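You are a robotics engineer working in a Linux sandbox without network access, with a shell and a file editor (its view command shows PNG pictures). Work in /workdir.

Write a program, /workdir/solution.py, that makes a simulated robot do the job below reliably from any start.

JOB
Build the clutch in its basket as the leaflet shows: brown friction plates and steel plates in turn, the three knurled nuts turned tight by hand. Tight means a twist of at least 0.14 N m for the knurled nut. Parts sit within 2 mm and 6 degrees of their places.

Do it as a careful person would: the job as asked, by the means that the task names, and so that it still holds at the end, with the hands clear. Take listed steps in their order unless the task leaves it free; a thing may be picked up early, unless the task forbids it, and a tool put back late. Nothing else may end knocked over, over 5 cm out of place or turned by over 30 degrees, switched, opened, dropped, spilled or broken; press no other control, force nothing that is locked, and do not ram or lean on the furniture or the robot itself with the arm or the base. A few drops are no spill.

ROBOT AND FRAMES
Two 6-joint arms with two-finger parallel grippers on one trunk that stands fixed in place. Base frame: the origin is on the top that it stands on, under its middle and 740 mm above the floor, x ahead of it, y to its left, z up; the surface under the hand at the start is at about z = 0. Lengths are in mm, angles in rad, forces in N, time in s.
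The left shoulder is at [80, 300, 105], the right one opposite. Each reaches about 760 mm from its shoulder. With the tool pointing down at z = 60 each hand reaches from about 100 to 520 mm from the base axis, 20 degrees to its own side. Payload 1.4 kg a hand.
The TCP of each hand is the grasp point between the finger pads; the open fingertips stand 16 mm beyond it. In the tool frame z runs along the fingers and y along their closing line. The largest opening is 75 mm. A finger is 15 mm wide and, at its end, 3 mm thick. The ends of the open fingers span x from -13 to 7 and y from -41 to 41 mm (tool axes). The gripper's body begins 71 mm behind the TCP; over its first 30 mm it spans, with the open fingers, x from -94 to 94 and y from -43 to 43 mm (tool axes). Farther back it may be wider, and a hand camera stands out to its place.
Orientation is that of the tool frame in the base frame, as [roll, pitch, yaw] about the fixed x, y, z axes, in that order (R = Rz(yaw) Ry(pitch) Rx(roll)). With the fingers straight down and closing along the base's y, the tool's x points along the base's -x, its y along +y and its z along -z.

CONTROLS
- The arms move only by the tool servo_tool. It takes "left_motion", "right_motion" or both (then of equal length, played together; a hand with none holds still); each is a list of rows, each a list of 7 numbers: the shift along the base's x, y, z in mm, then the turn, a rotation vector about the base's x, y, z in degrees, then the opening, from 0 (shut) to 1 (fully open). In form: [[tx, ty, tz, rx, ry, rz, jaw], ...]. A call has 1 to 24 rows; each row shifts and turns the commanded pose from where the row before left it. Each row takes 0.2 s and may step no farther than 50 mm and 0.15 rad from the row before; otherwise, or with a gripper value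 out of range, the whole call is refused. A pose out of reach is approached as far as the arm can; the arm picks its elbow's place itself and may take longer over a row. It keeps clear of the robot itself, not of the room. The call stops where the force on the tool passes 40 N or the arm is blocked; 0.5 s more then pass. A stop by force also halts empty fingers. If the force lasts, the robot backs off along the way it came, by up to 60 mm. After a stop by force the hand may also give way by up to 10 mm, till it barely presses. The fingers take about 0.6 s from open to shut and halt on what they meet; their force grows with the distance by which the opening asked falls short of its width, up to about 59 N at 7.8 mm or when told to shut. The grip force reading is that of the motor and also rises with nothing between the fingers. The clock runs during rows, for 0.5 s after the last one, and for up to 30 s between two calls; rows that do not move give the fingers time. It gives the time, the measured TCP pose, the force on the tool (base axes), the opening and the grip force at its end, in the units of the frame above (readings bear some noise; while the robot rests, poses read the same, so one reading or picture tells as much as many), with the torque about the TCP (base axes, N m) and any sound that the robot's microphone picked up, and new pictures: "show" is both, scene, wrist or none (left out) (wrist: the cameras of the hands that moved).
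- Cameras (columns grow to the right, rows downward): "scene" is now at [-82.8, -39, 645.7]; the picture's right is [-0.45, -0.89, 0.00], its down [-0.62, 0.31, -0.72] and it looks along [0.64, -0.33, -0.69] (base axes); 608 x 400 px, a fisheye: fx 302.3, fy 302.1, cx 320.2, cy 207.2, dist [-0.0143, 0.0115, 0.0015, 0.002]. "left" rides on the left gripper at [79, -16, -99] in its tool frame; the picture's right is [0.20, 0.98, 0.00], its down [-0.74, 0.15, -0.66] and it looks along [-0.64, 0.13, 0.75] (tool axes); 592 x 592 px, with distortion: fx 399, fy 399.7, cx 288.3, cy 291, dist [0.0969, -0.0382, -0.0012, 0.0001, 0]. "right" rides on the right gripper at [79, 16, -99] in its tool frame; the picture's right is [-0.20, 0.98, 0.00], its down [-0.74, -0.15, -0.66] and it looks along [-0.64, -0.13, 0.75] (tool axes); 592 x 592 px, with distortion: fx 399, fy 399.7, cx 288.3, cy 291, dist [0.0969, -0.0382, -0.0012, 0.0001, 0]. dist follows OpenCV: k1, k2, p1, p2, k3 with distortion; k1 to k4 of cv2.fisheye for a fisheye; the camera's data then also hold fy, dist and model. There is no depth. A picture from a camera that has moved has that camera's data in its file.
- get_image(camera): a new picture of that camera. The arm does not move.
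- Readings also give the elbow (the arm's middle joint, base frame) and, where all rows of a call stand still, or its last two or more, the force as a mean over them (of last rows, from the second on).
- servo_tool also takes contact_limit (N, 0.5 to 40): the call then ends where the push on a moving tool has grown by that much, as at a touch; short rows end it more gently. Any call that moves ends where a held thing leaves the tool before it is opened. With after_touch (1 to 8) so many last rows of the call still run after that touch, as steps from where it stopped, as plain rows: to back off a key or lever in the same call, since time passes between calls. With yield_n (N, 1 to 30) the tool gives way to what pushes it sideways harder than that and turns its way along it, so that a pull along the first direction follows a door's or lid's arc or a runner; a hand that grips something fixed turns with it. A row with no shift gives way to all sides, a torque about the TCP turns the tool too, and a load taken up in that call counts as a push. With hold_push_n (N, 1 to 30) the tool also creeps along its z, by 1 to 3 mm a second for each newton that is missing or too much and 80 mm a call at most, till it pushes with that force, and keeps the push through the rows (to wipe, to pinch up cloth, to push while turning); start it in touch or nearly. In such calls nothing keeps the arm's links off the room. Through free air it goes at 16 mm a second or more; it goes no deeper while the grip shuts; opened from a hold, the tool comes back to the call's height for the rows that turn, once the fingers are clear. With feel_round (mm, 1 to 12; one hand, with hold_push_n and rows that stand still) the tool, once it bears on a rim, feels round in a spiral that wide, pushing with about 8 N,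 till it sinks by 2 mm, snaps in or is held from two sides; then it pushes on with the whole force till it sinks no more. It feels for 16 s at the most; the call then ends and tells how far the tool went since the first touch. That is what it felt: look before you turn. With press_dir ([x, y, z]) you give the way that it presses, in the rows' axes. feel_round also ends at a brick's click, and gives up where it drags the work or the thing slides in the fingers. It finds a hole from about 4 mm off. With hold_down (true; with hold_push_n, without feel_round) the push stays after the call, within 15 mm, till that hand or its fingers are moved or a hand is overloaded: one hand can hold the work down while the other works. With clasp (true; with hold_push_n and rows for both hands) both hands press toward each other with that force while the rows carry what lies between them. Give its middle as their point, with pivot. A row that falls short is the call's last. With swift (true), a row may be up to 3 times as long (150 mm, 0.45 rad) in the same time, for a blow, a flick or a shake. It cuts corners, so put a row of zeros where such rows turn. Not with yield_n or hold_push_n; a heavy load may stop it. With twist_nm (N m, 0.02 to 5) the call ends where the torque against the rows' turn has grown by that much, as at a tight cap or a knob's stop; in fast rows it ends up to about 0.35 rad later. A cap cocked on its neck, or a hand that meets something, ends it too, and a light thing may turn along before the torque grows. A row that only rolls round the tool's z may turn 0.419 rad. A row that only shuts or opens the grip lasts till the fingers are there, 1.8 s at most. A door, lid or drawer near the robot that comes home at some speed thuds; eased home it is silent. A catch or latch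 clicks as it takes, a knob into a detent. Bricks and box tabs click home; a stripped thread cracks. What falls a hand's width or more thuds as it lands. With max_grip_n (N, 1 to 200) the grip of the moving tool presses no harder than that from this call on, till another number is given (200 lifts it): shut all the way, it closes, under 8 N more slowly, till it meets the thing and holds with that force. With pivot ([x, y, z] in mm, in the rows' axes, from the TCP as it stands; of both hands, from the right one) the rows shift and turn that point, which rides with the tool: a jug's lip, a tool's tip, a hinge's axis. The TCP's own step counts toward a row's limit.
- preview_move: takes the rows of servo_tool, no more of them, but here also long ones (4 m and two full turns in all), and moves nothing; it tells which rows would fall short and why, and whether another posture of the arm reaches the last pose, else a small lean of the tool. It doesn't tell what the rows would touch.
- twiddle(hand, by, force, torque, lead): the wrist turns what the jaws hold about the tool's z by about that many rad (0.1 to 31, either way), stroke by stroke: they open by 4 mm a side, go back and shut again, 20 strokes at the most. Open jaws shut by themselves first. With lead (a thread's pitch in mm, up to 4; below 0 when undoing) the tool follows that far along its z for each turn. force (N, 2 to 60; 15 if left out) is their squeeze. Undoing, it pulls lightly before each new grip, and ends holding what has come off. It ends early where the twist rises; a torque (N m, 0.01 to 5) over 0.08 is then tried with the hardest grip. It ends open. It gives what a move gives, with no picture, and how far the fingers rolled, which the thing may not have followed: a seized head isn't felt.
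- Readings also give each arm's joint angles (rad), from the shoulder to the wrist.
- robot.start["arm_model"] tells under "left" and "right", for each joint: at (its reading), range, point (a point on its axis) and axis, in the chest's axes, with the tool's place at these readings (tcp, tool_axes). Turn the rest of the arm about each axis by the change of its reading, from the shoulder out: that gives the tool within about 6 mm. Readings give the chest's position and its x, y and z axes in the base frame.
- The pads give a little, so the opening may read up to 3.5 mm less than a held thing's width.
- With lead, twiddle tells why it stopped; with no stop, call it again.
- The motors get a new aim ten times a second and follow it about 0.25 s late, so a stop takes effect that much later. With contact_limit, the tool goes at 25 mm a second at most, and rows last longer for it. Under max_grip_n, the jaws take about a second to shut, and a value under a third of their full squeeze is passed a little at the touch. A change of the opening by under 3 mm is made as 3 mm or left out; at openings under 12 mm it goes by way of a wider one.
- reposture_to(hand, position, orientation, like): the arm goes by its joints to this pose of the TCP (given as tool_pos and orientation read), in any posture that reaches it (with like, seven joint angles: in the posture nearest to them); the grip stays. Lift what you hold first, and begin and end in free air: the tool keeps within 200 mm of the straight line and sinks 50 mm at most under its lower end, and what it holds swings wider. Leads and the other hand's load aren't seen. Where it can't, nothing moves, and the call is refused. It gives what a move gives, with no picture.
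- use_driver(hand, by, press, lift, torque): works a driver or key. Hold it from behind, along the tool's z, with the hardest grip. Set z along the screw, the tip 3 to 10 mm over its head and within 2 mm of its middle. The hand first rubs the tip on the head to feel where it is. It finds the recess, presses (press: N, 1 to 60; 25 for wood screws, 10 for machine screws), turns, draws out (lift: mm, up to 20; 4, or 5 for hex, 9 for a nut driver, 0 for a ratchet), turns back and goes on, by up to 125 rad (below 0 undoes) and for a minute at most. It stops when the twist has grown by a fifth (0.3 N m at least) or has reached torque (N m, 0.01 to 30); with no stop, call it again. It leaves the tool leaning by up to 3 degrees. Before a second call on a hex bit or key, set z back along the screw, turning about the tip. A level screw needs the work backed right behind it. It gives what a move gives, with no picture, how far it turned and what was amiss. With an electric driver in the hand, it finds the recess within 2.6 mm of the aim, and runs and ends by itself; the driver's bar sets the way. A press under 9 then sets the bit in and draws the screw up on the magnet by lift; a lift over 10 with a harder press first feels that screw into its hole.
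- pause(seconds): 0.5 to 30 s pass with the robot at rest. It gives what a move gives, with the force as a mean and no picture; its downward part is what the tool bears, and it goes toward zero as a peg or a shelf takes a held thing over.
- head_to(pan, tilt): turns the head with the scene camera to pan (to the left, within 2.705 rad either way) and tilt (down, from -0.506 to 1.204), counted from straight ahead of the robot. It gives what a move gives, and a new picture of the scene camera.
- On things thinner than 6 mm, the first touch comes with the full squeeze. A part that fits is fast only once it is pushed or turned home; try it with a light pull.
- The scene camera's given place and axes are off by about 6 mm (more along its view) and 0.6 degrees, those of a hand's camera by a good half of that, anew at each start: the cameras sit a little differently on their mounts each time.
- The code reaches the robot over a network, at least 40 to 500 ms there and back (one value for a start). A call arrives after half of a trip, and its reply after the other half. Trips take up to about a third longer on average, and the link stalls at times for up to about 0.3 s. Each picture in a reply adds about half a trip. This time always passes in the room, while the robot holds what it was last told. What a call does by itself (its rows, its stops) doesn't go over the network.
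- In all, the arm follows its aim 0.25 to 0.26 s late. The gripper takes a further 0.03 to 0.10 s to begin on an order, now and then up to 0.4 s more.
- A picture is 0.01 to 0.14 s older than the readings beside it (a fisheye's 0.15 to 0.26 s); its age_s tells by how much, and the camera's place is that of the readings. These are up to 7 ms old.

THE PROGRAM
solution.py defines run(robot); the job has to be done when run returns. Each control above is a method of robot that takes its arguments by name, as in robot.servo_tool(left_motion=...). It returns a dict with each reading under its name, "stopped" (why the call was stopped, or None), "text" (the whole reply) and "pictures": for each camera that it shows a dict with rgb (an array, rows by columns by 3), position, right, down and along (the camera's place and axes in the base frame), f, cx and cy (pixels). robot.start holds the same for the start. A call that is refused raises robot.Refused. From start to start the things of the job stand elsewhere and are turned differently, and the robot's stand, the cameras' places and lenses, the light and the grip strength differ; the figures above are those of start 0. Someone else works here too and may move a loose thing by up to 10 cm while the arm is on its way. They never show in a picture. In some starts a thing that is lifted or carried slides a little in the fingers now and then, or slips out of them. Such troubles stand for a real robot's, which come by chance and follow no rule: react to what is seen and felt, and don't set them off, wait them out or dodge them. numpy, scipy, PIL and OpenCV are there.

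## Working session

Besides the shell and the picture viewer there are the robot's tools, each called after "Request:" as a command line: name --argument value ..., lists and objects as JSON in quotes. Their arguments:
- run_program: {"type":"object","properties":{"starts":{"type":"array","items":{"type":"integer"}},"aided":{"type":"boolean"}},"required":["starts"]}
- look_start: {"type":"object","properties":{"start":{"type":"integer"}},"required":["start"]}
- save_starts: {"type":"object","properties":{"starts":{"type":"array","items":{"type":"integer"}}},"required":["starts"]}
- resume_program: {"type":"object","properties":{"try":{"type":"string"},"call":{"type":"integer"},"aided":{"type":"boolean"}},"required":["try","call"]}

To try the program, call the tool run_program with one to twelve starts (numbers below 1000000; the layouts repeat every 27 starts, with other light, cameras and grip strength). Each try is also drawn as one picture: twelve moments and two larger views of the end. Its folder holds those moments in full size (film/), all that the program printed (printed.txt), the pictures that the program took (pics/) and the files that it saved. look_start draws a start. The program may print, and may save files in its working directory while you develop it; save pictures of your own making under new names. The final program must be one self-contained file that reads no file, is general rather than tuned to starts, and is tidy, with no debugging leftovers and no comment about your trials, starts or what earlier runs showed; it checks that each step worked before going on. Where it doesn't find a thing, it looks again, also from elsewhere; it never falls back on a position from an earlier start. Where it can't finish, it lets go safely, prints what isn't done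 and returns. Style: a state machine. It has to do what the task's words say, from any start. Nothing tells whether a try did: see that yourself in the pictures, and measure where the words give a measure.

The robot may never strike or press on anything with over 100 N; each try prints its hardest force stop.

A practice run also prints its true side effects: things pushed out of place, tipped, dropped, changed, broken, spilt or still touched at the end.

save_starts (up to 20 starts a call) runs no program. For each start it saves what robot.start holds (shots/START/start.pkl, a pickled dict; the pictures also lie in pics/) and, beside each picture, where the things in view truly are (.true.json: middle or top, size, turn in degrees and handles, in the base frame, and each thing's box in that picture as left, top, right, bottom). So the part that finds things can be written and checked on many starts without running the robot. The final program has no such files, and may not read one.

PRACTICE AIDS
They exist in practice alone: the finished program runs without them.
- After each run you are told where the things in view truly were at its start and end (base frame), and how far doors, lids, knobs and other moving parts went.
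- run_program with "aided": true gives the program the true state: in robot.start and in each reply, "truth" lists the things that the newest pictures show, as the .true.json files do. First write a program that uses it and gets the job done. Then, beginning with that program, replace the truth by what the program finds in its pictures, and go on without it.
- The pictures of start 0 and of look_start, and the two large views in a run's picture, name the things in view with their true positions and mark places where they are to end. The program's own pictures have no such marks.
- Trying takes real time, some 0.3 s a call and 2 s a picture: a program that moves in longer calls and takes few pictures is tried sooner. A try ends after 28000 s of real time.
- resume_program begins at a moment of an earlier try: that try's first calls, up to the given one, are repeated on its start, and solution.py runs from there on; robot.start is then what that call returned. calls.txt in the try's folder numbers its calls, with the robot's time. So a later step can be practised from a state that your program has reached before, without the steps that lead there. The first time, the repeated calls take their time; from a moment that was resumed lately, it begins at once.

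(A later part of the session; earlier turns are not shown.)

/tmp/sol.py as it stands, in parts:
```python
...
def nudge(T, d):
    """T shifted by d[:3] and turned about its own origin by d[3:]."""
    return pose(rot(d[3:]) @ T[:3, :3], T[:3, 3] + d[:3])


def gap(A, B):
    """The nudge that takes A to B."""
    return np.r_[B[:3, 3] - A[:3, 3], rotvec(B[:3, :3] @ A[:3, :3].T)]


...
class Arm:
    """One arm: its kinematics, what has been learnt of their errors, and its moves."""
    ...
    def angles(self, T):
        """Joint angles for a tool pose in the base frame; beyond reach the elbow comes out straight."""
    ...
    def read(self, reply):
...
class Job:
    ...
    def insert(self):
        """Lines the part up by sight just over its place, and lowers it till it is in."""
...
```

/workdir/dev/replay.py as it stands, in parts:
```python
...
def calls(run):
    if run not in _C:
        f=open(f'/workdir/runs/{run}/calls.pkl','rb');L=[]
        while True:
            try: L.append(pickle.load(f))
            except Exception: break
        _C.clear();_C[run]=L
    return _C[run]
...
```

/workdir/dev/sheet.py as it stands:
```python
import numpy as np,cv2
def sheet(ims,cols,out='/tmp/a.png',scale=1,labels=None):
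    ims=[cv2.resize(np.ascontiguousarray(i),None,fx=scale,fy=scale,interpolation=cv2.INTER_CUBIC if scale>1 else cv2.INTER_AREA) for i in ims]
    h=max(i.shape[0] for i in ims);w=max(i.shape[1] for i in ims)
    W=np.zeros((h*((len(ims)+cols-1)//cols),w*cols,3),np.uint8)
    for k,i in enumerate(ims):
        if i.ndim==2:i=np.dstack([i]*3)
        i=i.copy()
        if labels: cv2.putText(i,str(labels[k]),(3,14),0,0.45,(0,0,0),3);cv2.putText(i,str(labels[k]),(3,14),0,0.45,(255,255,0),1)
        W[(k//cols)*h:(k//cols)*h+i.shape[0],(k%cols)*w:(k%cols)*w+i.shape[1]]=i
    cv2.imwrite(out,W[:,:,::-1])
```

```bash
cd /workdir; cat dev/cl.py dev/trace.py dev/m_full.py; cat dev/logproxy.py 2>/dev/null | head -80
```

```text
import sys; sys.path.insert(0,'/workdir/dev')
from replay import *
run=sys.argv[1]
for i in range(int(sys.argv[2]),int(sys.argv[3])+1):
    nm,kw,r=calls(run)[i]
    h='right' if 'right_motion' in kw else 'left'
    rows=np.array(kw.get(h+'_motion',[[0]*7]))
    print(i,nm,len(rows),rows[:,:6].sum(0),'jaw %.0f'%(rows[-1,6]*75),{k:v for k,v in kw.items() if 'motion' not in k},end=' ')
    if isinstance(r,dict): print(np.array(r[h+'_tool_pos']),np.array(r[h+'_orientation']),r[h+'_width'],r[h+'_ft_force'],r['stopped'],r.get('sound') or '',[(k,r[k]) for k in r if 'reach' in k])
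    else: print(r)
import sys as _sys, resource as _res, traceback as _tb
_L = {'f': None, 'robot': None}
def log(*a):
    if _L['f'] is None: _L['f'] = open(_L.get('path', 'log.txt'), 'w')
    r = _L['robot']; print('#%d t%.0f c%.0f' % (r.n, r.last.get('clock', 0), _tm.process_time()), *a, file=_L['f'], flush=True)
SHORT = {FRICTION: 'F', STEEL: 'S', PRESSURE: 'PP', BEARING: 'bear', PIN: 'pin', SPRING: 'spr', RETAINER: 'ret', NUT: 'nut', None: '-'}
def ps(T): return '(%.1f,%.1f,%.1f t%.0f y%.0f)' % (*T[:3, 3], tilt(T), np.degrees(np.arctan2(T[1, 0], T[0, 0])))
def pp(p): return SHORT[p.kind] + ps(p.T) + 's%.1f' % p.sure
def gs(d): return '[%.1f %.1f %.1f|%.1f %.1f %.1f]' % (*d[:3], *np.degrees(d[3:]))
def wrap(cls, name, before=None, after=None):
    f = getattr(cls, name) if cls else globals()[name]
    def g(*a, **k):
        c = before(*a, **k) if before else None
        r = f(*a, **k)
        if after: after(r, c, *a, **k)
        return r
    g.__name__ = name
    if cls: setattr(cls, name, g)
    else: globals()[name] = g
def _state(name):
    def b(job):
        log('==', name, pp(job.part) + true_of(job.part) if job.part and name in ('inspect', 'grasp', 'make_room') else '', 'todo%d' % len(job.todo) if name == 'choose' else '')
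        if name in ('choose', 'run_down', 'insert', 'check', 'recover') and _L.get('snap', True): snapshot(job, name)
    wrap(Job, name, b)
for _n in 'prepare search choose inspect make_room grasp carry put_down insert start_thread run_down tighten check recover finish'.split(): _state(_n)
_CONST = {**{SHORT[k]: k for k in PLATES + SMALL}, **{n: globals()[n] for n in 'WALL BINS POLE LEAFLET ARM_PLATE'.split()}}
class _P(_pk.Pickler):
    def persistent_id(s, o):
        if isinstance(o, Proxy) or o is _L['robot']: return 'robot'
        for k, v in _CONST.items():
            if o is v: return k
        if type(o).__module__ == __name__ and isinstance(o, type): return 'cls:' + o.__name__
        if o is _mk: return 'cls:_mk'
    def reducer_override(s, o):
        if type(o).__name__ in ('Job', 'Fixture', 'World', 'Arm', 'Part', 'Step', 'Plan', 'Grip', 'Goal'): return _mk, (type(o).__name__,), o.__dict__
        return NotImplemented
def _mk(n): return object.__new__(globals()[n])
class _U(_pk.Unpickler):
    def persistent_load(s, k): return _L['robot'] if k == 'robot' else globals()[k[4:]] if k.startswith('cls:') else _CONST[k]
def snapshot(job, name):
    try: _snapshot(job, name)
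    except Exception as e: log('snapshot failed', e)
def _snapshot(job, name):
    o, job.outlooks = job.outlooks, {}
    _os.makedirs('snap', exist_ok=True)
    with open('snap/%04d_%s.pkl' % (job.robot.n, name), 'wb') as f: _P(f).dump(job)
    job.outlooks = o
def restore(path):
    job = _U(open(path, 'rb')).load(); n = len(job.todo); job.todo = job.todo if _L.get('keep') else leaflet_steps()[-n:]; return job
def _kit(r, c, w, view, arm, cov):
    m = view.ground(view.centre * [1, .7], 20); d = apply(r.T, m) - m
    log('   kit %.2f n%d shift %.1f %.1f %.1f' % (r.score, r.count, *d))
wrap(World, 'fixture_in', None, _kit)
def _perc(r, c, w, arm):
    new = [p for p in w.parts if p not in c]; gone = [p for p in c if p not in w.parts]
    moved = [pp(p) for p in c if p in w.parts and norm(p.p - c[p][:3, 3]) > 2]
    log('   perceive', arm.hand[0], '+', ' '.join(map(pp, new)), '-', ' '.join(map(pp, gone)), '~', ' '.join(moved))
wrap(World, 'perceive', lambda w, arm: {p: p.T for p in w.parts}, _perc)
wrap(World, 'weigh', lambda w, v, a: w.held, lambda r, c, w, v, a: log('   weigh', r, '%.2f' % _L.get('rate', 0), gs(gap(c, w.held)), 'part', ps(w.load.T), 'w%.1f' % a.width, 'F', a.force, true_of(w.load)))
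wrap(None, 'refit', None, lambda r, c, *a, **k: _L.__setitem__('rate', r.score))
wrap(World, 'seated', None, lambda r, c, w, v, p, seat: log('   seated', SHORT[p.kind], '%.2f n0' % p.score, ps(p.T), 'off', gs(gap(seat, p.T)), true_of(p), 'turn %.1f' % np.degrees(gap(pose(), w.fixture.basket)[5])))
def _plan(r, c, job, part):
    log('   plan', pp(part), None if not r else '%s cost %.1f slant %.0f w%.0f held %s q %s -> %s %s' % (r.arm.hand[0], r.cost, r.grip.slant, r.grip.width, r.grip.held[:3, 3], r.arm.solve(r.take @ inv(r.grip.held), -.1), 'seat' if r.goal.seat else 'spot', ps(r.put)))
wrap(Job, 'plan_for', None, _plan)
wrap(Arm, 'grip', None, lambda r, c, a, w, **k: (w != NUT_FREE and k.get('max_grip_n', 200) == 200) and log('   grip %.0f -> %.1f tool %s' % (w, a.width, ps(a.tool()))))
wrap(Arm, 'play', None, lambda r, c, a, *x, **k: a.cut_short and log('   CUT', a.cut_short))
wrap(Job, 'stroke', None, lambda r, c, j, *a, **k: log('   stroke', np.round(a, 2), 'deg %.0f' % (r[0] * 360), r[1], 'tw %.2f' % _L.get('tw', 0), _L.get('F'), _L.get('err')))
def _tw(r, c, a, *x, **k):
    if 'twist_nm' in k: _L.update(tw=a.twist, F=a.force, err=gs(gap(a.reading, a.chain(x[0][-1])[1])) if x[0] else '')
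wrap(Arm, 'play', None, _tw)
wrap(Job, 'nut_height', None, lambda r, c, j, h: log('   nut_height %.1f -> %.1f' % (h, r), '%.2f' % _L.get('rate', 0), ps(j.part.T), true_of(j.part), 'turn %.1f' % np.degrees(gap(pose(), j.world.fixture.basket)[5])))
def _tr(self, *a): Exception.__init__(self, *a); log('!! TROUBLE', *a)
Trouble.__init__ = _tr
def which(robot):
    key = np.array(robot.start['pictures']['scene']['position']) if 'scene' in robot.start['pictures'] else np.zeros(3)
    m = _pk.load(open('/workdir/dev/startkeys.pkl', 'rb'))
    return next((s for s, k in m.items() if norm(k - key) < .01), None)
def summary(job):
    log('parts', ' '.join(map(pp, job.world.parts)))
    print('calls', job.robot.n, 'cpu %.0f' % _tm.process_time(), 'MB', _res.getrusage(0).ru_maxrss // 1024, 'todo', len(job.todo))
_SH = {'friction plate': 'F', 'steel clutch plate': 'S', 'clutch spring': 'spr', 'release bearing': 'bear', 'lifter pin': 'pin', 'knurled nut': 'nut', 'pressure plate': 'PP', 'spring retainer': 'ret'}
def startno(): return int(_os.getcwd().split('start')[-1].split('_')[0].split('/')[0])
def true_of(part):
    t = _L['robot'].last.get('truth')
    if not t: return ''
    t = t['things'] if isinstance(t, dict) else t
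    b = next((x for x in t if 'basket' in x['name']), None)
    if b: _L['K'] = inv(pose(rz(radians(b['yaw'] + 90)), (*b['centre'][:2], 0)))
    if 'K' not in _L: return ''
    c = [(apply(_L['K'], x['centre']), x) for x in t if _SH.get(x['name']) == SHORT[part.kind]]
    if not c: return 'TRUE none'
    p, x = min(c, key=lambda c: norm(c[0] - part.p))
    return 'TRUE(%.1f,%.1f,%.1f t%s y%.0f z%s)' % (*p, x['tilt'], x['yaw'] + np.degrees(np.arctan2(_L['K'][1, 0], _L['K'][0, 0])), x['foot_top_z'])
def text(r): return ' '.join(str(r['text']).split())[:420]
def guarded(job, state=None, limit=3000):
    choose = Job.choose
    Job.choose = lambda j: choose(j) if j.robot.last['clock'] < limit else j.finish
    if state: Job.prepare = getattr(Job, state)
    try: job.run()
    except Exception: log(_tb.format_exc()); print(_tb.format_exc()[-400:])
    summary(job)
def run(robot):
    robot = _L['robot'] = Proxy(robot); log('start', startno()); guarded(Job(robot), limit=1700)

# ======== dev only
import pickle as _pk, time as _tm, os as _os
class Proxy:
    def __init__(s, robot):
        s._r = robot; s.start = robot.start; s.Refused = robot.Refused; s.n = 0; s._f = open('calls.pkl', 'wb'); s.last = robot.start
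        _pk.dump(('start', {}, robot.start), s._f)
    def __getattr__(s, name):
        f = getattr(s._r, name)
        def call(**kw):
            s.n += 1
            try: r = f(**kw)
            except s._r.Refused as e:
                _pk.dump((name, kw, str(e)), s._f); s._f.flush(); raise
            q = dict(r)
            if q.get('pictures'): q['pictures'] = {k: {**v, 'rgb': cv2.imencode('.png', v['rgb'])[1]} for k, v in q['pictures'].items()}
            _pk.dump((name, kw, q), s._f); s._f.flush(); s.last = r
            if name not in ('servo_tool', 'head_to'): log('   CALL', name, kw, text(r))
            return r
        return call
np.set_printoptions(precision=2, suppress=True, linewidth=170)
def draw(view, shape, T, img=None, scale=2, col=(0, 255, 0), but=None):
    if img is None: img = cv2.resize(view.rgb, None, fx=scale, fy=scale, interpolation=cv2.INTER_CUBIC)
    P, _ = view.edges(shape, T, but)
    if len(P):
        for u in (view.project(apply(T, P)) + .5) * scale - .5: cv2.circle(img, (int(u[0] * 16), int(u[1] * 16)), 12, col, -1, cv2.LINE_AA, 4)
    return img
```

```bash
cd /workdir; python3 dev/cl.py 017_start69 270 292 | cut -c1-330; cat dev/joints.py; cat dev/replay.py
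```

```text
270 servo_tool 4 [ 0.15 -0.25 39.5  -0.   -0.   -0.  ] jaw 26 {} [ 391.9 -210.6  131.9] [3.12 0.04 2.86] 25.5 [-7.7, -1.0, -4.3] None  []
271 servo_tool 1 [0. 0. 0. 0. 0. 0.] jaw 26 {'show': 'wrist'} [ 392.  -210.3  132.2] [3.12 0.04 2.86] 25.5 [-2.8, -0.5, -1.2] None  []
272 servo_tool 24 [-37.28 334.02  -9.38 -13.7  -19.19 177.36] jaw 26 {} [356.5 122.1 119.1] [-2.96 -0.02 -0.3 ] 25.5 [-6.5, -10.1, -4.3] None  []
273 servo_tool 3 [-26.87  36.73 -36.31  -3.45  -0.45  15.4 ] jaw 26 {} [330.6 159.7  84.2] [-3.02 -0.04 -0.03] 25.5 [1.6, 3.9, 1.1] None  []
274 servo_tool 1 [0. 0. 0. 0. 0. 0.] jaw 26 {'show': 'wrist'} [329.6 160.3  84.2] [-3.02 -0.04 -0.03] 25.5 [-1.0, -1.8, -1.4] None  []
275 servo_tool 3 [  0.47   1.49 -26.04  -2.65   0.98   0.01] jaw 26 {} [333.3 169.7  62.1] [-3.03 -0.04 -0.03] 25.5 [4.9, 9.5, 1.4] None  []
276 servo_tool 1 [-2.66 -5.54 -2.03 -1.58  0.55  0.08] jaw 26 {} [329.1 160.9  56.4] [-3.07 -0.03 -0.03] 25.5 [-3.1, -7.4, -1.3] None  []
277 servo_tool 3 [  0.05   0.13 -17.73  -1.48   0.79   0.02] jaw 26 {} [329.9 162.5  39.8] [-3.08 -0.01 -0.03] 25.5 [-3.9, -8.0, -3.2] None  []
278 servo_tool 1 [-0.57 -0.84  1.23 -0.25  0.14  0.09] jaw 26 {} [330.4 163.3  41.2] [-3.08 -0.01 -0.02] 25.5 [-4.9, -8.7, -2.5] None  []
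279 servo_tool 1 [-0.86 -1.35  0.01 -0.48  0.25  0.03] jaw 26 {} [325.9 156.4  37.1] [-3.11 -0.   -0.02] 25.5 [3.7, 8.7, 1.0] None  []
280 servo_tool 6 [-0.65 -1.33 45.02  3.47 -1.71 -0.  ] jaw 26 {} [326.6 157.   51.2] [-3.09 -0.01 -0.02] 25.5 [3.1, 7.4, 0.3] None  [('right hand out of reach, approached as far as the arm can', 'row 3 (row 3: joint 4 at its end (1 is at the shoulder); short by 9.0 mm and 0.0 rad)')]
281 servo_tool 16 [  -0.55    1.89   36.48   26.49   14.01 -117.18] jaw 26 {} [321.9 154.5  88.6] [ 3.1   0.38 -2.12] 25.5 [7.1, 10.0, 3.0] None  []
282 servo_tool 1 [0. 0. 0. 0. 0. 0.] jaw 26 {'show': 'wrist'} [323.4 153.4  87.1] [ 3.1   0.38 -2.12] 25.5 [1.5, 3.0, 0.1] None  []
283 servo_tool 3 [  2.28   0.7  -30.09  -2.01   0.23  -0.32] jaw 26 {} [324.8 154.3  59.9] [ 3.11  0.35 -2.12] 25.5 [-5.7, -7.2, -2.3] None  []
284 servo_tool 1 [ 1.4   2.53 -1.34 -0.52 -0.45 -0.22] jaw 26 {} [328.7 155.7  59.7] [ 3.12  0.35 -2.13] 25.5 [-7.5, -13.6, -2.9] None  []
285 servo_tool 1 [-1.23  1.59 -1.2  -0.32  0.02  0.23] jaw 26 {} [327.1 158.1  58.4] [ 3.12  0.35 -2.12] 25.5 [-2.1, -3.2, -1.5] None  []
286 servo_tool 3 [  0.19   0.45 -16.75  -1.22   0.7   -0.04] jaw 26 {} [327.3 158.7  40.6] [ 3.13  0.32 -2.12] 25.5 [1.1, 2.4, 1.8] None  []
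287 servo_tool 1 [-0.13 -0.15  1.48  0.05 -0.01 -0.05] jaw 26 {} [327.2 158.2  40.8] [ 3.12  0.32 -2.12] 25.5 [-4.4, -7.0, -1.2] None  []
288 servo_tool 1 [-0.05  0.19  1.02  0.12 -0.13 -0.07] jaw 26 {} [327.2 158.1  42.8] [ 3.13  0.32 -2.12] 25.5 [-6.5, -11.9, -2.5] None  []
289 servo_tool 1 [0. 0. 0. 0. 0. 0.] jaw 0 {'max_grip_n': 200} [327.1 158.7  43.6] [ 3.12  0.32 -2.12] 15.4 [-1.4, -2.4, 0.3] None  []
290 servo_tool 6 [-0.74 -1.26 44.67  3.37 -1.99  0.  ] jaw 0 {} [325.7 157.5  87.9] [ 3.13  0.39 -2.12] 15.4 [-4.8, -7.1, -2.5] None  []
291 servo_tool 1 [0. 0. 0. 0. 0. 0.] jaw 0 {'show': 'wrist'} [325.3 156.7  83.8] [ 3.13  0.38 -2.12] 15.4 [2.0, 2.1, -0.5] None  []
292 servo_tool 15 [  96.8  -399.17   62.64    1.14    5.67  -95.82] jaw 0 {} [ 422.1 -241.1  148.1] [3.1  0.31 2.48] 15.4 [6.2, 0.7, 2.3] None  []
import sys; sys.path.insert(0,'/workdir/dev')
from replay import *
np.set_printoptions(precision=1,suppress=True,linewidth=170)
def series(run):
    C=calls(run)
    class RB: start=C[0][2]
    arm=Arm(RB,'right');aim=arm.reading;out=[]
    for i,(nm,kw,r) in enumerate(C):
        if nm!='servo_tool' or 'right_motion' not in kw or not isinstance(r,dict): continue
        qs=[arm.angles(aim)]
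        for row in kw['right_motion']: aim=nudge(aim,np.r_[row[:3],radians(row[3:6])]);qs.append(arm.angles(aim))
        q0=arm.q;arm.read(r)
        cut=r['stopped'] or any('out of reach' in k for k in r)
        out.append((i,np.array(qs),q0,arm.q,cut,kw))
        if cut: aim=arm.reading
    return out
if __name__=='__main__':
    for i,qs,q0,q,cut,kw in series(sys.argv[1]):
        if int(sys.argv[2])<=i<=int(sys.argv[3]): print(i,len(qs)-1,'q2 %.2f'%q[2],'cmd d',1000*(qs[-1]-qs[0]),'moved',1000*(q-q0),'err',1000*(q-qs[-1]),'CUT' if cut else '')
"""Replays a run from a snapshot up to a call, open loop, with the current code: job,view,arm = at(run, call)"""
import sys,glob,pickle; sys.path.insert(0,'/workdir/dev')
import soldev as S; from soldev import *
from sheet import sheet
_C={}
def calls(run):
    if run not in _C:
        f=open(f'/workdir/runs/{run}/calls.pkl','rb');L=[]
        while True:
            try: L.append(pickle.load(f))
            except Exception: break
        _C.clear();_C[run]=L
    return _C[run]
def reply(run,i):
    r=dict(calls(run)[i][2])
    if r.get('pictures'): r['pictures']={k:{**v,'rgb':cv2.imdecode(v['rgb'],1) if v['rgb'].ndim<3 else v['rgb']} for k,v in r['pictures'].items()}
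    return r
class R:
    n=0;last={};Refused=KeyError
    def servo_tool(s,**k): return s.last
def load(run,i,name=''):
    rb=R();S._L.update(robot=rb,path='/tmp/x.txt',keep=True,snap=False)
    f=max(f for f in glob.glob(f'/workdir/runs/{run}/snap/*{name}.pkl') if int(f.split('/')[-1][:4])<i)
    return restore(f),int(f.split('/')[-1][:4]),rb
def at(run,i,name=''):
    """state from the last snapshot before call i; arms' errors followed through the pictures in between"""
    job,n,rb=load(run,i,name);w=job.world;view=None
    for k in range(n+1,i+1):
        nm,kw,r=calls(run)[k]
        if not isinstance(r,dict) or nm!='servo_tool': continue
        arm=w.right if 'right_motion' in kw else w.left;rb.last=reply(run,k);rb.n=k
        if r.get('pictures'): view=w.look(arm)
        else: arm.read(rb.last)
    return job,view,arm
def truth(run,i):
    r0=calls(run)[0][2];out=[]
    K=next((inv(pose(rz(radians(b['yaw']+90)),(*b['centre'][:2],0))) for c in calls(run) if isinstance(c[2],dict) for b in c[2].get('truth') or [] if 'basket' in b['name']))
    return [(S._SH[t['name']],apply(K,t['centre']),t['tilt'],t['foot_top_z']) for t in calls(run)[i][2].get('truth') or [] if t['name'] in S._SH]
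```

```bash
cd /workdir; cat > /tmp/j2.py <<'E'
import sys; sys.path.insert(0,'/workdir/dev')
from replay import *
np.set_printoptions(precision=1,suppress=True,linewidth=200)
run=sys.argv[1];C=calls(run)
class RB: start=C[0][2]
arm=Arm(RB,'right');aim=arm.reading
for i,(nm,kw,r) in enumerate(C):
    if nm!='servo_tool' or 'right_motion' not in kw or not isinstance(r,dict): continue
    for row in kw['right_motion']: aim=nudge(aim,np.r_[row[:3],radians(row[3:6])])
    arm.read(r)
    cut=r['stopped'] or any('out of reach' in k for k in r)
    ja=np.array(r['right_joint angles'])[[0,1,3,4,5,6]]
    g=gap(aim,arm.reading)
    if int(sys.argv[2])<=i<=int(sys.argv[3]): print(i,len(kw['right_motion']),'q2 %.2f'%arm.q[2],'model-ja',1000*(arm.q-ja),'err',1000*(arm.q-arm.angles(aim)),'cart',g[:3],np.degrees(g[3:]),'CUT' if cut else '')
    if cut: aim=arm.reading
E
python3 /tmp/j2.py 017_start69 262 296
```

```text
262 1 q2 0.64 model-ja [-0.2  1.9 -4.   2.2 -0.4  0.2] err [-3.9  3.6 -4.9 12.8 -4.5 -4.2] cart [-0.1 -2.5 -1. ] [-0.4  0.5  0. ] 
263 24 q2 1.25 model-ja [ 0.7 -0.6 -0.3  0.4  0.9  0. ] err [ -4.3  -4.9   4.4  -6.6   0.4 -10.8] cart [ 0.8 -1.9  0.4] [ 0.  -0.4  0.4] 
264 1 q2 1.25 model-ja [ 1.  -0.9  1.7 -1.3  0.9  0.3] err [ -4.   -5.1   4.3  -6.3   0.4 -10.5] cart [ 0.7 -1.8  0.5] [ 0.  -0.4  0.4] 
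265 2 q2 1.30 model-ja [ 0.8  1.6 -1.5  1.1 -0.4 -1. ] err [-2.3  5.6 -9.   5.7 -2.6 -5.6] cart [ 0.7 -0.4  0.4] [0.1 0.2 0.2] 
266 1 q2 1.30 model-ja [ 0.5  1.5 -1.8  1.5 -0.4  0.7] err [-2.6  5.6 -9.3  6.1 -2.6 -5.9] cart [ 0.7 -0.5  0.5] [0.1 0.2 0.2] 
267 11 q2 1.48 model-ja [ 0.2 -2.1  2.1 -1.2  0.8  0.2] err [ -2.2  -3.6 -18.2  16.5  -2.8  -3.6] cart [ 0.8 -0.3  5.7] [ 0.2 -0.3  0.1] 
268 1 q2 1.48 model-ja [ 0.2 -2.1  2.1 -1.2  0.8  0.2] err [ -2.2  -3.6 -18.2  16.5  -2.8  -3.6] cart [ 0.8 -0.3  5.7] [ 0.2 -0.3  0.1] 
269 1 q2 1.47 model-ja [ 0.1 -0.1  0.2  0.6 -0.2  0.2] err [ -2.3  -0.5 -25.1  24.4  -3.8  -3.6] cart [ 0.6 -0.2  6.5] [ 0.2 -0.   0.1] 
270 4 q2 1.33 model-ja [ 0.  -0.8  2.1  0.3  0.2  0.1] err [ -3.6  -2.2 -12.1   9.9  -3.4  -5. ] cart [ 0.3 -0.8  3.8] [ 0.2 -0.2  0.1] 
271 1 q2 1.33 model-ja [-1.2  0.   0.7 -0.2  0.3  0.8] err [ -2.9  -1.4 -14.4  11.4  -3.4  -4.3] cart [ 0.4 -0.5  4.1] [ 0.2 -0.2  0.1] 
272 24 q2 0.61 model-ja [ 0.6  0.5 -0.1  1.1 -0.4  0.6] err [ -7.9   5.6 -13.4  11.5  -6.4  -2.4] cart [ 2.2 -2.1  0.3] [-0.   0.4 -0.3] 
273 3 q2 0.53 model-ja [-0.4 -4.   6.7 -3.6 -0.3 -0.1] err [ -8.1  10.  -26.9  17.   -4.6  -7.6] cart [ 3.2 -1.3  1.7] [0.1 0.2 0. ] 
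274 1 q2 0.53 model-ja [-0.2 -3.8  6.2 -3.4 -0.3 -1.9] err [ -5.9  10.2 -27.3  17.2  -4.6  -7.4] cart [ 2.2 -0.7  1.7] [0.1 0.2 0.1] 
275 3 q2 0.46 model-ja [ 0.4  2.7 -5.5  1.8  1.3 -0.3] err [ -5.5   8.7 -34.5 -14.2  -7.2  -4.3] cart [5.4 7.3 5.7] [ 2.2 -0.7 -0. ] 
276 1 q2 0.51 model-ja [-0.3  0.3 -0.9  1.   0.4 -1.5] err [ -4.2 -13.9  22.2 -35.9  -2.5  -3. ] cart [3.9 4.  2. ] [ 1.5 -0.6 -0.1] 
277 3 q2 0.48 model-ja [-0.9  4.5 -7.3  4.  -1.5  0.5] err [ -5.4 -17.6  24.8 -43.2  -6.2  -4.2] cart [4.6 5.5 3.2] [ 2.  -0.6 -0.1] 
278 1 q2 0.48 model-ja [-1.  -0.8  1.4 -0.1 -0.9 -0.6] err [ -5.6 -29.6  49.3 -66.4  -5.4  -3.8] cart [5.7 7.1 3.3] [ 2.5 -0.9 -0.1] 
279 1 q2 0.53 model-ja [ 0.8 -1.5  3.2 -2.3  0.8  1.3] err [ -3.  -62.  126.9 -89.3  -2.4  -1.6] cart [ 2.   1.6 -0.8] [ 1.3 -0.5 -0.1] 
280 6 q2 0.53 model-ja [-0.8  0.3  0.1  0.7 -0.8 -1.4] err [  -4.8    0.5  126.8 -108.2   -5.3   -5.4] cart [  3.4   3.5 -31.7] [-0.9  0.7  0.1] CUT
281 16 q2 0.60 model-ja [ 0.9  2.  -2.9  3.2 -1.1 -0.2] err [ -4.3 -98.6 187.1 -95.1 -25.  -12.2] cart [-4.1 -4.4  0.9] [0.9 0.7 0.9] 
282 1 q2 0.62 model-ja [ 0.  -1.6  2.9 -2.  -0.  -0.1] err [  -8.2 -102.2  199.9 -103.2  -25.9  -12.1] cart [-2.6 -5.5 -0.6] [0.9 0.8 0.7] 
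283 3 q2 0.67 model-ja [-0.5 -0.  -0.9  1.2  1.3 -0.8] err [ -7.5 -83.7 151.5 -75.7 -28.6  -9.7] cart [-3.5 -5.3  2.3] [1.1 0.9 0.6] 
284 1 q2 0.62 model-ja [-0.9  0.1 -2.3  1.5 -0.4  0.4] err [ -11.9 -115.9  212.5 -110.2  -25.7   -7.1] cart [-1.  -6.4  3.4] [1.3 0.7 0.2] 
285 1 q2 0.59 model-ja [-0.2 -2.   1.6 -1.2 -0.6  0.3] err [ -10.4 -141.8  266.5 -139.2  -26.2   -9.6] cart [-1.4 -5.6  3.3] [1.3 0.6 0.4] 
286 3 q2 0.59 model-ja [ 0.6 -6.  12.9 -8.5  1.3 -0.8] err [  -9.8 -160.7  309.9 -163.4  -24.7   -9.5] cart [-1.4 -5.5  2.3] [1.3 0.6 0.4] 
287 1 q2 0.57 model-ja [-0.4  0.  -0.1 -0.6 -1.1 -1.7] err [ -10.8 -169.7  333.8 -173.3  -27.1  -11.3] cart [-1.4 -5.8  1. ] [1.1 0.8 0.5] 
288 1 q2 0.56 model-ja [ 0.2  0.7 -4.3  2.   1.1 -1.2] err [ -10.9 -140.1  269.6 -136.8  -26.4  -12.3] cart [-1.3 -6.1  2. ] [1.  0.8 0.5] 
289 1 q2 0.56 model-ja [ 0.3  4.1 -8.   4.3 -0.8 -1.1] err [ -10.8 -138.7  263.9 -134.5  -28.4  -12.2] cart [-1.4 -5.5  2.8] [1.1 0.9 0.6] 
290 6 q2 0.55 model-ja [-1.  -1.5  4.1 -3.2 -0.6 -0.8] err [  -8.3 -115.   215.4 -106.3  -23.9  -11.9] cart [-2.1 -5.4  2.4] [0.8 0.7 0.7] 
291 1 q2 0.57 model-ja [-1.  -2.2  5.7 -3.1  0.4  1. ] err [  -8.3 -118.7  238.  -118.2  -22.9   -9.1] cart [-2.5 -6.2 -1.7] [0.5 0.9 0.5] 
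292 15 q2 1.43 model-ja [ 0.  -0.5  1.3 -1.5 -0.6  0.6] err [-16.5 -26.8  36.  -26.3 -14.8 -26.8] cart [-2.5 -4.9 -0. ] [ 0.6 -0.6  0.7] 
293 1 q2 1.43 model-ja [ 0.  -0.6  2.3 -2.3 -0.6  0.6] err [-16.5 -26.9  37.  -27.1 -14.8 -26.8] cart [-2.5 -4.9 -0.2] [ 0.6 -0.6  0.7] 
294 2 q2 1.45 model-ja [ 0.7  0.3 -1.2  0.4 -1.6 -0.1] err [-14.4 -28.   27.1 -19.9 -12.6 -21.5] cart [-2.1 -4.2  2.7] [ 0.6 -0.9  0.5] 
295 1 q2 1.45 model-ja [-0.1  0.8  1.  -1.8 -0.1  0.6] err [-16.2 -27.5  31.3 -22.1 -13.1 -22.7] cart [-2.4 -4.9  1.4] [ 0.6 -0.7  0.5] 
296 11 q2 1.63 model-ja [-0.2  1.2 -1.4  0.6  1.1 -0.7] err [-18.  -33.1  19.3  -9.2 -13.4 -24.8] cart [-2.5 -5.6  6.4] [ 0.6 -1.   0.5] 
```

```bash
cd /workdir; cat /tmp/ls.py 2>/dev/null | head -30; ls dev shots | head -80; python3 /tmp/ls.py 4 14 15 19 | cut -c1-200
```

```text
import json,glob,pickle,sys
for s in map(int,sys.argv[1:]):
    T=json.load(open(f'shots/{s}/pics/000_scene.true.json'))['things']
    d=pickle.load(open(f'shots/{s}/start.pkl','rb'))
    print('==',s,d['left_tool_pos'],d['right_tool_pos'],d['head pan, tilt'],d['pictures']['scene']['position'], len(T))
    for t in sorted(T,key=lambda t:t['name']):
        print('   ',t['name'],t['centre'],t['size'],'yaw',t['yaw'],'tilt',t['tilt'],t['foot_top_z'],{k:v for k,v in t.items() if k not in('name','centre','size','yaw','tilt','foot_top_z','box')} or '')
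dev:
__pycache__
around.sh
cal.pkl
calls.py
cam.py
cl.py
crop.py
dims.py
dry.py
ed.py
exp1.py
exp2.py
exp_common.py
grasps.py
joints.py
kin.py
kin0.py
lay.py
lg.sh
logproxy.py
ls.py
m_basket.py
m_cal.py
m_finger.py
m_full.py
m_nut.py
m_plates.py
m_small.py
m_survey.py
m_try.py
measure.py
p4.pkl
ptest.py
replay.py
shape.py
sheet.py
sol.py
soldev.py
stagecache.py
startkeys.pkl
stats.py
trace.py

shots:
0
1
10
11
12
13
14
15
16
17
18
19
2
20
21
22
23
24
25
26
27
28
3
4
5
54
6
7
8
9
== 4 [306.1, 297.4, 127.2] [398.5, -296.6, 120.5] [-0.387, 1.054] [-96.  -26.1 623. ] 16
    clutch basket [417.0, -219.0, 55.0] [127.0, 127.0, 95.0] yaw -45.0 tilt 0 [7.0, 102.0] 
    clutch spring [442.0, 28.0, 14.0] [17.0, 17.0, 28.0] yaw 0.0 tilt 0 [0.0, 28.0] 
    clutch spring [388.0, 189.0, 14.0] [17.0, 17.0, 28.0] yaw -76.0 tilt 0 [0.0, 28.0] 
    clutch spring [225.0, 209.0, 14.0] [17.0, 17.0, 28.0] yaw 66.0 tilt 0 [0.0, 28.0] 
    friction plate [260.0, -291.0, 2.0] [115.0, 107.0, 3.0] yaw -51.0 tilt 0 [0.0, 3.0] 
    friction plate [456.0, -414.0, 14.0] [115.0, 107.0, 3.0] yaw -51.0 tilt 0 [12.0, 15.0] 
    friction plate [124.0, -81.0, 14.0] [115.0, 107.0, 3.0] yaw -57.0 tilt 0 [12.0, 15.0] 
    friction plate [223.0, 18.0, 14.0] [115.0, 107.0, 3.0] yaw -63.0 tilt 0 [12.0, 15.0] 
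    knurled nut [471.0, -117.0, 7.0] [20.0, 20.0, 14.0] yaw -144.0 tilt 0 [0.0, 14.0] 
    knurled nut [613.0, -254.0, 19.0] [20.0, 20.0, 14.0] yaw 31.0 tilt 0 [12.0, 26.0] 
    leaflet [624.0, 31.0, 133.0] [420.0, 193.0, 265.0] yaw -44.0 tilt 0 [0.0, 265.0] 
    pressure plate [631.0, -450.0, 23.0] [102.0, 102.0, 20.0] yaw -171.0 tilt 2 [11.0, 34.0] 
    release bearing [471.0, -398.0, 14.0] [26.0, 26.0, 10.0] yaw -17.0 tilt 31 [0.0, 27.0] 
    steel clutch plate [555.0, -513.0, 13.0] [102.0, 102.0, 2.0] yaw -41.0 tilt 0 [12.0, 14.0] 
    steel clutch plate [322.0, -81.0, 13.0] [102.0, 102.0, 2.0] yaw -33.0 tilt 0 [12.0, 14.0] 
    steel clutch plate [555.0, -315.0, 13.0] [102.0, 102.0, 2.0] yaw -25.0 tilt 0 [12.0, 14.0] 
== 14 [306.0, 297.2, 125.5] [397.9, -296.9, 125.4] [-0.202, 0.745] [-74.4 -17.6 647.3] 16
    clutch basket [417.0, -219.0, 55.0] [127.0, 127.0, 95.0] yaw -45.0 tilt 0 [7.0, 102.0] 
    clutch spring [85.0, 29.0, 14.0] [17.0, 17.0, 28.0] yaw -98.0 tilt 0 [0.0, 28.0] 
    clutch spring [399.0, 59.0, 14.0] [17.0, 17.0, 28.0] yaw -89.0 tilt 0 [0.0, 28.0] 
    clutch spring [316.0, 228.0, 14.0] [17.0, 17.0, 28.0] yaw -157.0 tilt 0 [0.0, 28.0] 
    friction plate [257.0, -304.0, 2.0] [115.0, 107.0, 3.0] yaw -42.0 tilt 0 [0.0, 3.0] 
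    friction plate [456.0, -414.0, 14.0] [115.0, 107.0, 3.0] yaw -51.0 tilt 0 [12.0, 15.0] 
    friction plate [124.0, -81.0, 14.0] [115.0, 107.0, 3.0] yaw -57.0 tilt 0 [12.0, 15.0] 
    friction plate [226.0, 21.0, 14.0] [115.0, 107.0, 3.0] yaw -62.0 tilt 0 [12.0, 15.0] 
    knurled nut [571.0, -152.0, 7.0] [20.0, 20.0, 14.0] yaw 85.0 tilt 0 [0.0, 14.0] 
    knurled nut [749.0, -242.0, 7.0] [20.0, 20.0, 14.0] yaw -68.0 tilt 0 [0.0, 14.0] 
    leaflet [635.0, 13.0, 133.0] [420.0, 193.0, 265.0] yaw -47.0 tilt 0 [0.0, 265.0] 
    lifter pin [759.0, -298.0, 10.0] [15.0, 15.0, 20.0] yaw 174.0 tilt 0 [0.0, 21.0] 
    pressure plate [613.0, -483.0, 19.0] [102.0, 102.0, 20.0] yaw 166.0 tilt 11 [-4.0, 43.0] 
    steel clutch plate [555.0, -513.0, 13.0] [102.0, 102.0, 2.0] yaw -41.0 tilt 0 [12.0, 14.0] 
    steel clutch plate [322.0, -81.0, 13.0] [102.0, 102.0, 2.0] yaw -33.0 tilt 0 [12.0, 14.0] 
    steel clutch plate [555.0, -315.0, 13.0] [102.0, 102.0, 2.0] yaw -25.0 tilt 0 [12.0, 14.0] 
== 15 [306.0, 297.8, 122.9] [397.4, -297.1, 119.6] [0.054, 1.201] [-102.     3.2  613.7] 16
    clutch spring [334.0, 152.0, 14.0] [17.0, 17.0, 28.0] yaw -18.0 tilt 0 [0.0, 28.0] 
    clutch spring [367.0, 110.0, 14.0] [17.0, 17.0, 28.0] yaw -5.0 tilt 0 [0.0, 28.0] 
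    clutch spring [123.0, 108.0, 14.0] [17.0, 17.0, 28.0] yaw -148.0 tilt 0 [0.0, 28.0] 
    friction plate [225.0, -319.0, 2.0] [115.0, 107.0, 3.0] yaw -78.0 tilt 0 [0.0, 3.0] 
    friction plate [456.0, -414.0, 14.0] [115.0, 107.0, 3.0] yaw -51.0 tilt 0 [12.0, 15.0] 
    friction plate [124.0, -81.0, 14.0] [115.0, 107.0, 3.0] yaw -57.0 tilt 0 [12.0, 15.0] 
    friction plate [223.0, 18.0, 14.0] [115.0, 107.0, 3.0] yaw -63.0 tilt 0 [12.0, 15.0] 
    knurled nut [495.0, -81.0, 7.0] [20.0, 20.0, 14.0] yaw 87.0 tilt 0 [0.0, 14.0] 
    knurled nut [644.0, -179.0, 7.0] [20.0, 20.0, 14.0] yaw -96.0 tilt 0 [0.0, 14.0] 
    knurled nut [744.0, -220.0, 7.0] [20.0, 20.0, 14.0] yaw 10.0 tilt 0 [0.0, 14.0] 
    lifter pin [577.0, -110.0, 10.0] [15.0, 15.0, 20.0] yaw 134.0 tilt 0 [0.0, 21.0] 
    pressure plate [628.0, -416.0, 21.0] [102.0, 102.0, 20.0] yaw 47.0 tilt 2 [8.0, 33.0] 
    release bearing [551.0, -372.0, 13.0] [26.0, 26.0, 10.0] yaw -145.0 tilt 54 [-5.0, 31.0] 
    steel clutch plate [555.0, -513.0, 13.0] [102.0, 102.0, 2.0] yaw -41.0 tilt 0 [12.0, 14.0] 
    steel clutch plate [322.0, -81.0, 13.0] [102.0, 102.0, 2.0] yaw -33.0 tilt 0 [12.0, 14.0] 
    steel clutch plate [555.0, -315.0, 13.0] [102.0, 102.0, 2.0] yaw -25.0 tilt 0 [12.0, 14.0] 
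== 19 [305.6, 297.0, 127.1] [397.9, -296.9, 119.8] [-0.272, 0.815] [-79.2 -22.6 641.4] 16
    clutch basket [417.0, -219.0, 55.0] [127.0, 127.0, 95.0] yaw -45.0 tilt 0 [7.0, 102.0] 
    clutch spring [147.0, 148.0, 14.0] [17.0, 17.0, 28.0] yaw 99.0 tilt 0 [0.0, 28.0] 
    clutch spring [74.0, 108.0, 14.0] [17.0, 17.0, 28.0] yaw -48.0 tilt 0 [0.0, 28.0] 
    clutch spring [316.0, 170.0, 14.0] [17.0, 17.0, 28.0] yaw -89.0 tilt 0 [0.0, 28.0] 
    friction plate [220.0, -232.0, 3.0] [115.0, 107.0, 3.0] yaw -52.0 tilt 2 [-1.0, 8.0] 
    friction plate [456.0, -415.0, 14.0] [115.0, 107.0, 3.0] yaw -51.0 tilt 0 [12.0, 15.0] 
    friction plate [124.0, -81.0, 14.0] [115.0, 107.0, 3.0] yaw -57.0 tilt 0 [12.0, 15.0] 
    friction plate [223.0, 18.0, 14.0] [115.0, 107.0, 3.0] yaw -63.0 tilt 0 [12.0, 15.0] 
    knurled nut [679.0, -274.0, 19.0] [20.0, 20.0, 14.0] yaw 152.0 tilt 0 [12.0, 26.0] 
    knurled nut [758.0, -247.0, 7.0] [20.0, 20.0, 14.0] yaw 58.0 tilt 0 [0.0, 14.0] 
    lifter pin [795.0, -350.0, 7.0] [15.0, 15.0, 20.0] yaw 136.0 tilt 90 [-1.0, 16.0] 
    pressure plate [730.0, -433.0, 16.0] [102.0, 102.0, 20.0] yaw 47.0 tilt 7 [0.0, 33.0] 
    release bearing [331.0, -410.0, 5.0] [26.0, 26.0, 10.0] yaw -152.0 tilt 0 [0.0, 10.0] 
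    steel clutch plate [555.0, -513.0, 13.0] [102.0, 102.0, 2.0] yaw -41.0 tilt 0 [12.0, 14.0] 
    steel clutch plate [322.0, -81.0, 13.0] [102.0, 102.0, 2.0] yaw -33.0 tilt 0 [12.0, 14.0] 
    steel clutch plate [555.0, -315.0, 13.0] [102.0, 102.0, 2.0] yaw -25.0 tilt 0 [12.0, 14.0] 
```

```bash
cd /workdir; cat dev/around.sh dev/lg.sh; W=230 dev/around.sh 017_start77 "no way to take the friction" 1 16 8
```

```text
#!/bin/bash
# around.sh RUN "pattern" [k-th] [before] [after]
n=$(grep "$2" /workdir/runs/$1/log.txt | sed -n "${3:-1}p" | cut -d# -f2 | cut -d' ' -f1)
/workdir/dev/lg.sh $1 $((n-${4:-8})) $((n+${5:-3}))
#!/bin/bash
# lg.sh run [from call] [to call]
awk -v a=${2:-0} -v b=${3:-99999} '/^#/{n=substr($1,2)+0} n>=a&&n<=b' /workdir/runs/$1/log.txt | grep -v " kit " | sed -E 's/^#([0-9]+) t[0-9]+ c[0-9]+ +/\1 /; s/ +/ /g' | grep -v "perceive . + - ~ $" | cut -c1-${W:-210}
156 weigh True 0.61 [-0.1 0.2 0.2|0.1 -0.2 0.1] part (-1.0,-2.2,113.6 t0 y-0) w14.8 F [-1.9 -0.7 -2.5] 
158 weigh True 0.60 [0.1 0.0 -0.1|0.0 0.0 0.1] part (-0.0,-0.9,68.3 t1 y-0) w14.8 F [ 0.1 -0.2 -0.4] 
160 weigh True 0.59 [0.1 -0.0 -0.1|0.0 0.1 -0.1] part (0.5,-0.7,62.0 t0 y0) w14.8 F [-1.3 -0.6 0.4] 
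161 grip 25 -> 24.8 tool (1.5,-42.7,75.1 t180 y180)
162 == check 
163 seated S 0.70 n0 (0.3,-0.2,50.5 t0 y0) off [0.3 -0.2 -0.0|0.1 0.3 0.2] turn 0.0
163 == choose todo13
163 == inspect F(32.0,294.9,19.3 t1 y41)s0.6 
172 perceive l + ret(134.7,215.0,22.0 t1 y-0)s1.7 - ~ F(30.1,305.1,14.3 t2 y42)s2.1
172 plan F(30.1,305.1,14.3 t2 y42)s2.1 None
172 == make_room F(30.1,305.1,14.3 t2 y42)s2.1 
172 plan F(30.1,305.1,14.3 t2 y42)s2.1 None
172 !! TROUBLE there is no way to take the friction plate
172 == recover 
172 == choose todo13
172 == inspect F(30.1,305.1,14.3 t2 y42)s2.1 
172 plan F(30.1,305.1,14.3 t2 y42)s2.1 None
174 plan F(30.1,305.1,14.3 t2 y42)s2.1 None
174 == make_room F(30.1,305.1,14.3 t2 y42)s2.1 
174 plan F(30.1,305.1,14.3 t2 y42)s2.1 None
174 !! TROUBLE there is no way to take the friction plate
174 == recover 
174 == choose todo13
174 == inspect F(30.1,305.1,14.3 t2 y42)s2.1 
174 plan F(30.1,305.1,14.3 t2 y42)s2.1 None
176 plan F(30.1,305.1,14.3 t2 y42)s2.1 None
176 == make_room F(30.1,305.1,14.3 t2 y42)s2.1 
176 plan F(30.1,305.1,14.3 t2 y42)s2.1 None
176 !! TROUBLE there is no way to take the friction plate
176 == recover 
176 == choose todo13
176 == inspect F(30.1,305.1,14.3 t2 y42)s2.1 
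176 plan F(30.1,305.1,14.3 t2 y42)s2.1 None
178 plan F(30.1,305.1,14.3 t2 y42)s2.1 None
178 == make_room F(30.1,305.1,14.3 t2 y42)s2.1 
178 plan F(30.1,305.1,14.3 t2 y42)s2.1 None
178 !! TROUBLE there is no way to take the friction plate
178 == recover 
178 == choose todo13
178 == choose todo13
178 == inspect F(29.7,304.8,14.1 t0 y42)s1.1 
178 plan F(29.7,304.8,14.1 t0 y42)s1.1 l cost 10.9 slant 15 w69 held [ 1.84 0. 13.24] q [ 0.35 -0.04 2.23 0.69 1.62 0.29] -> seat (0.0,0.0,62.5 t0 y-60)
180 perceive l + - spr(175.0,450.4,13.9 t0 y-0)s1.2 ~ 
180 == grasp F(30.0,305.1,13.8 t0 y42)s2.2 
```

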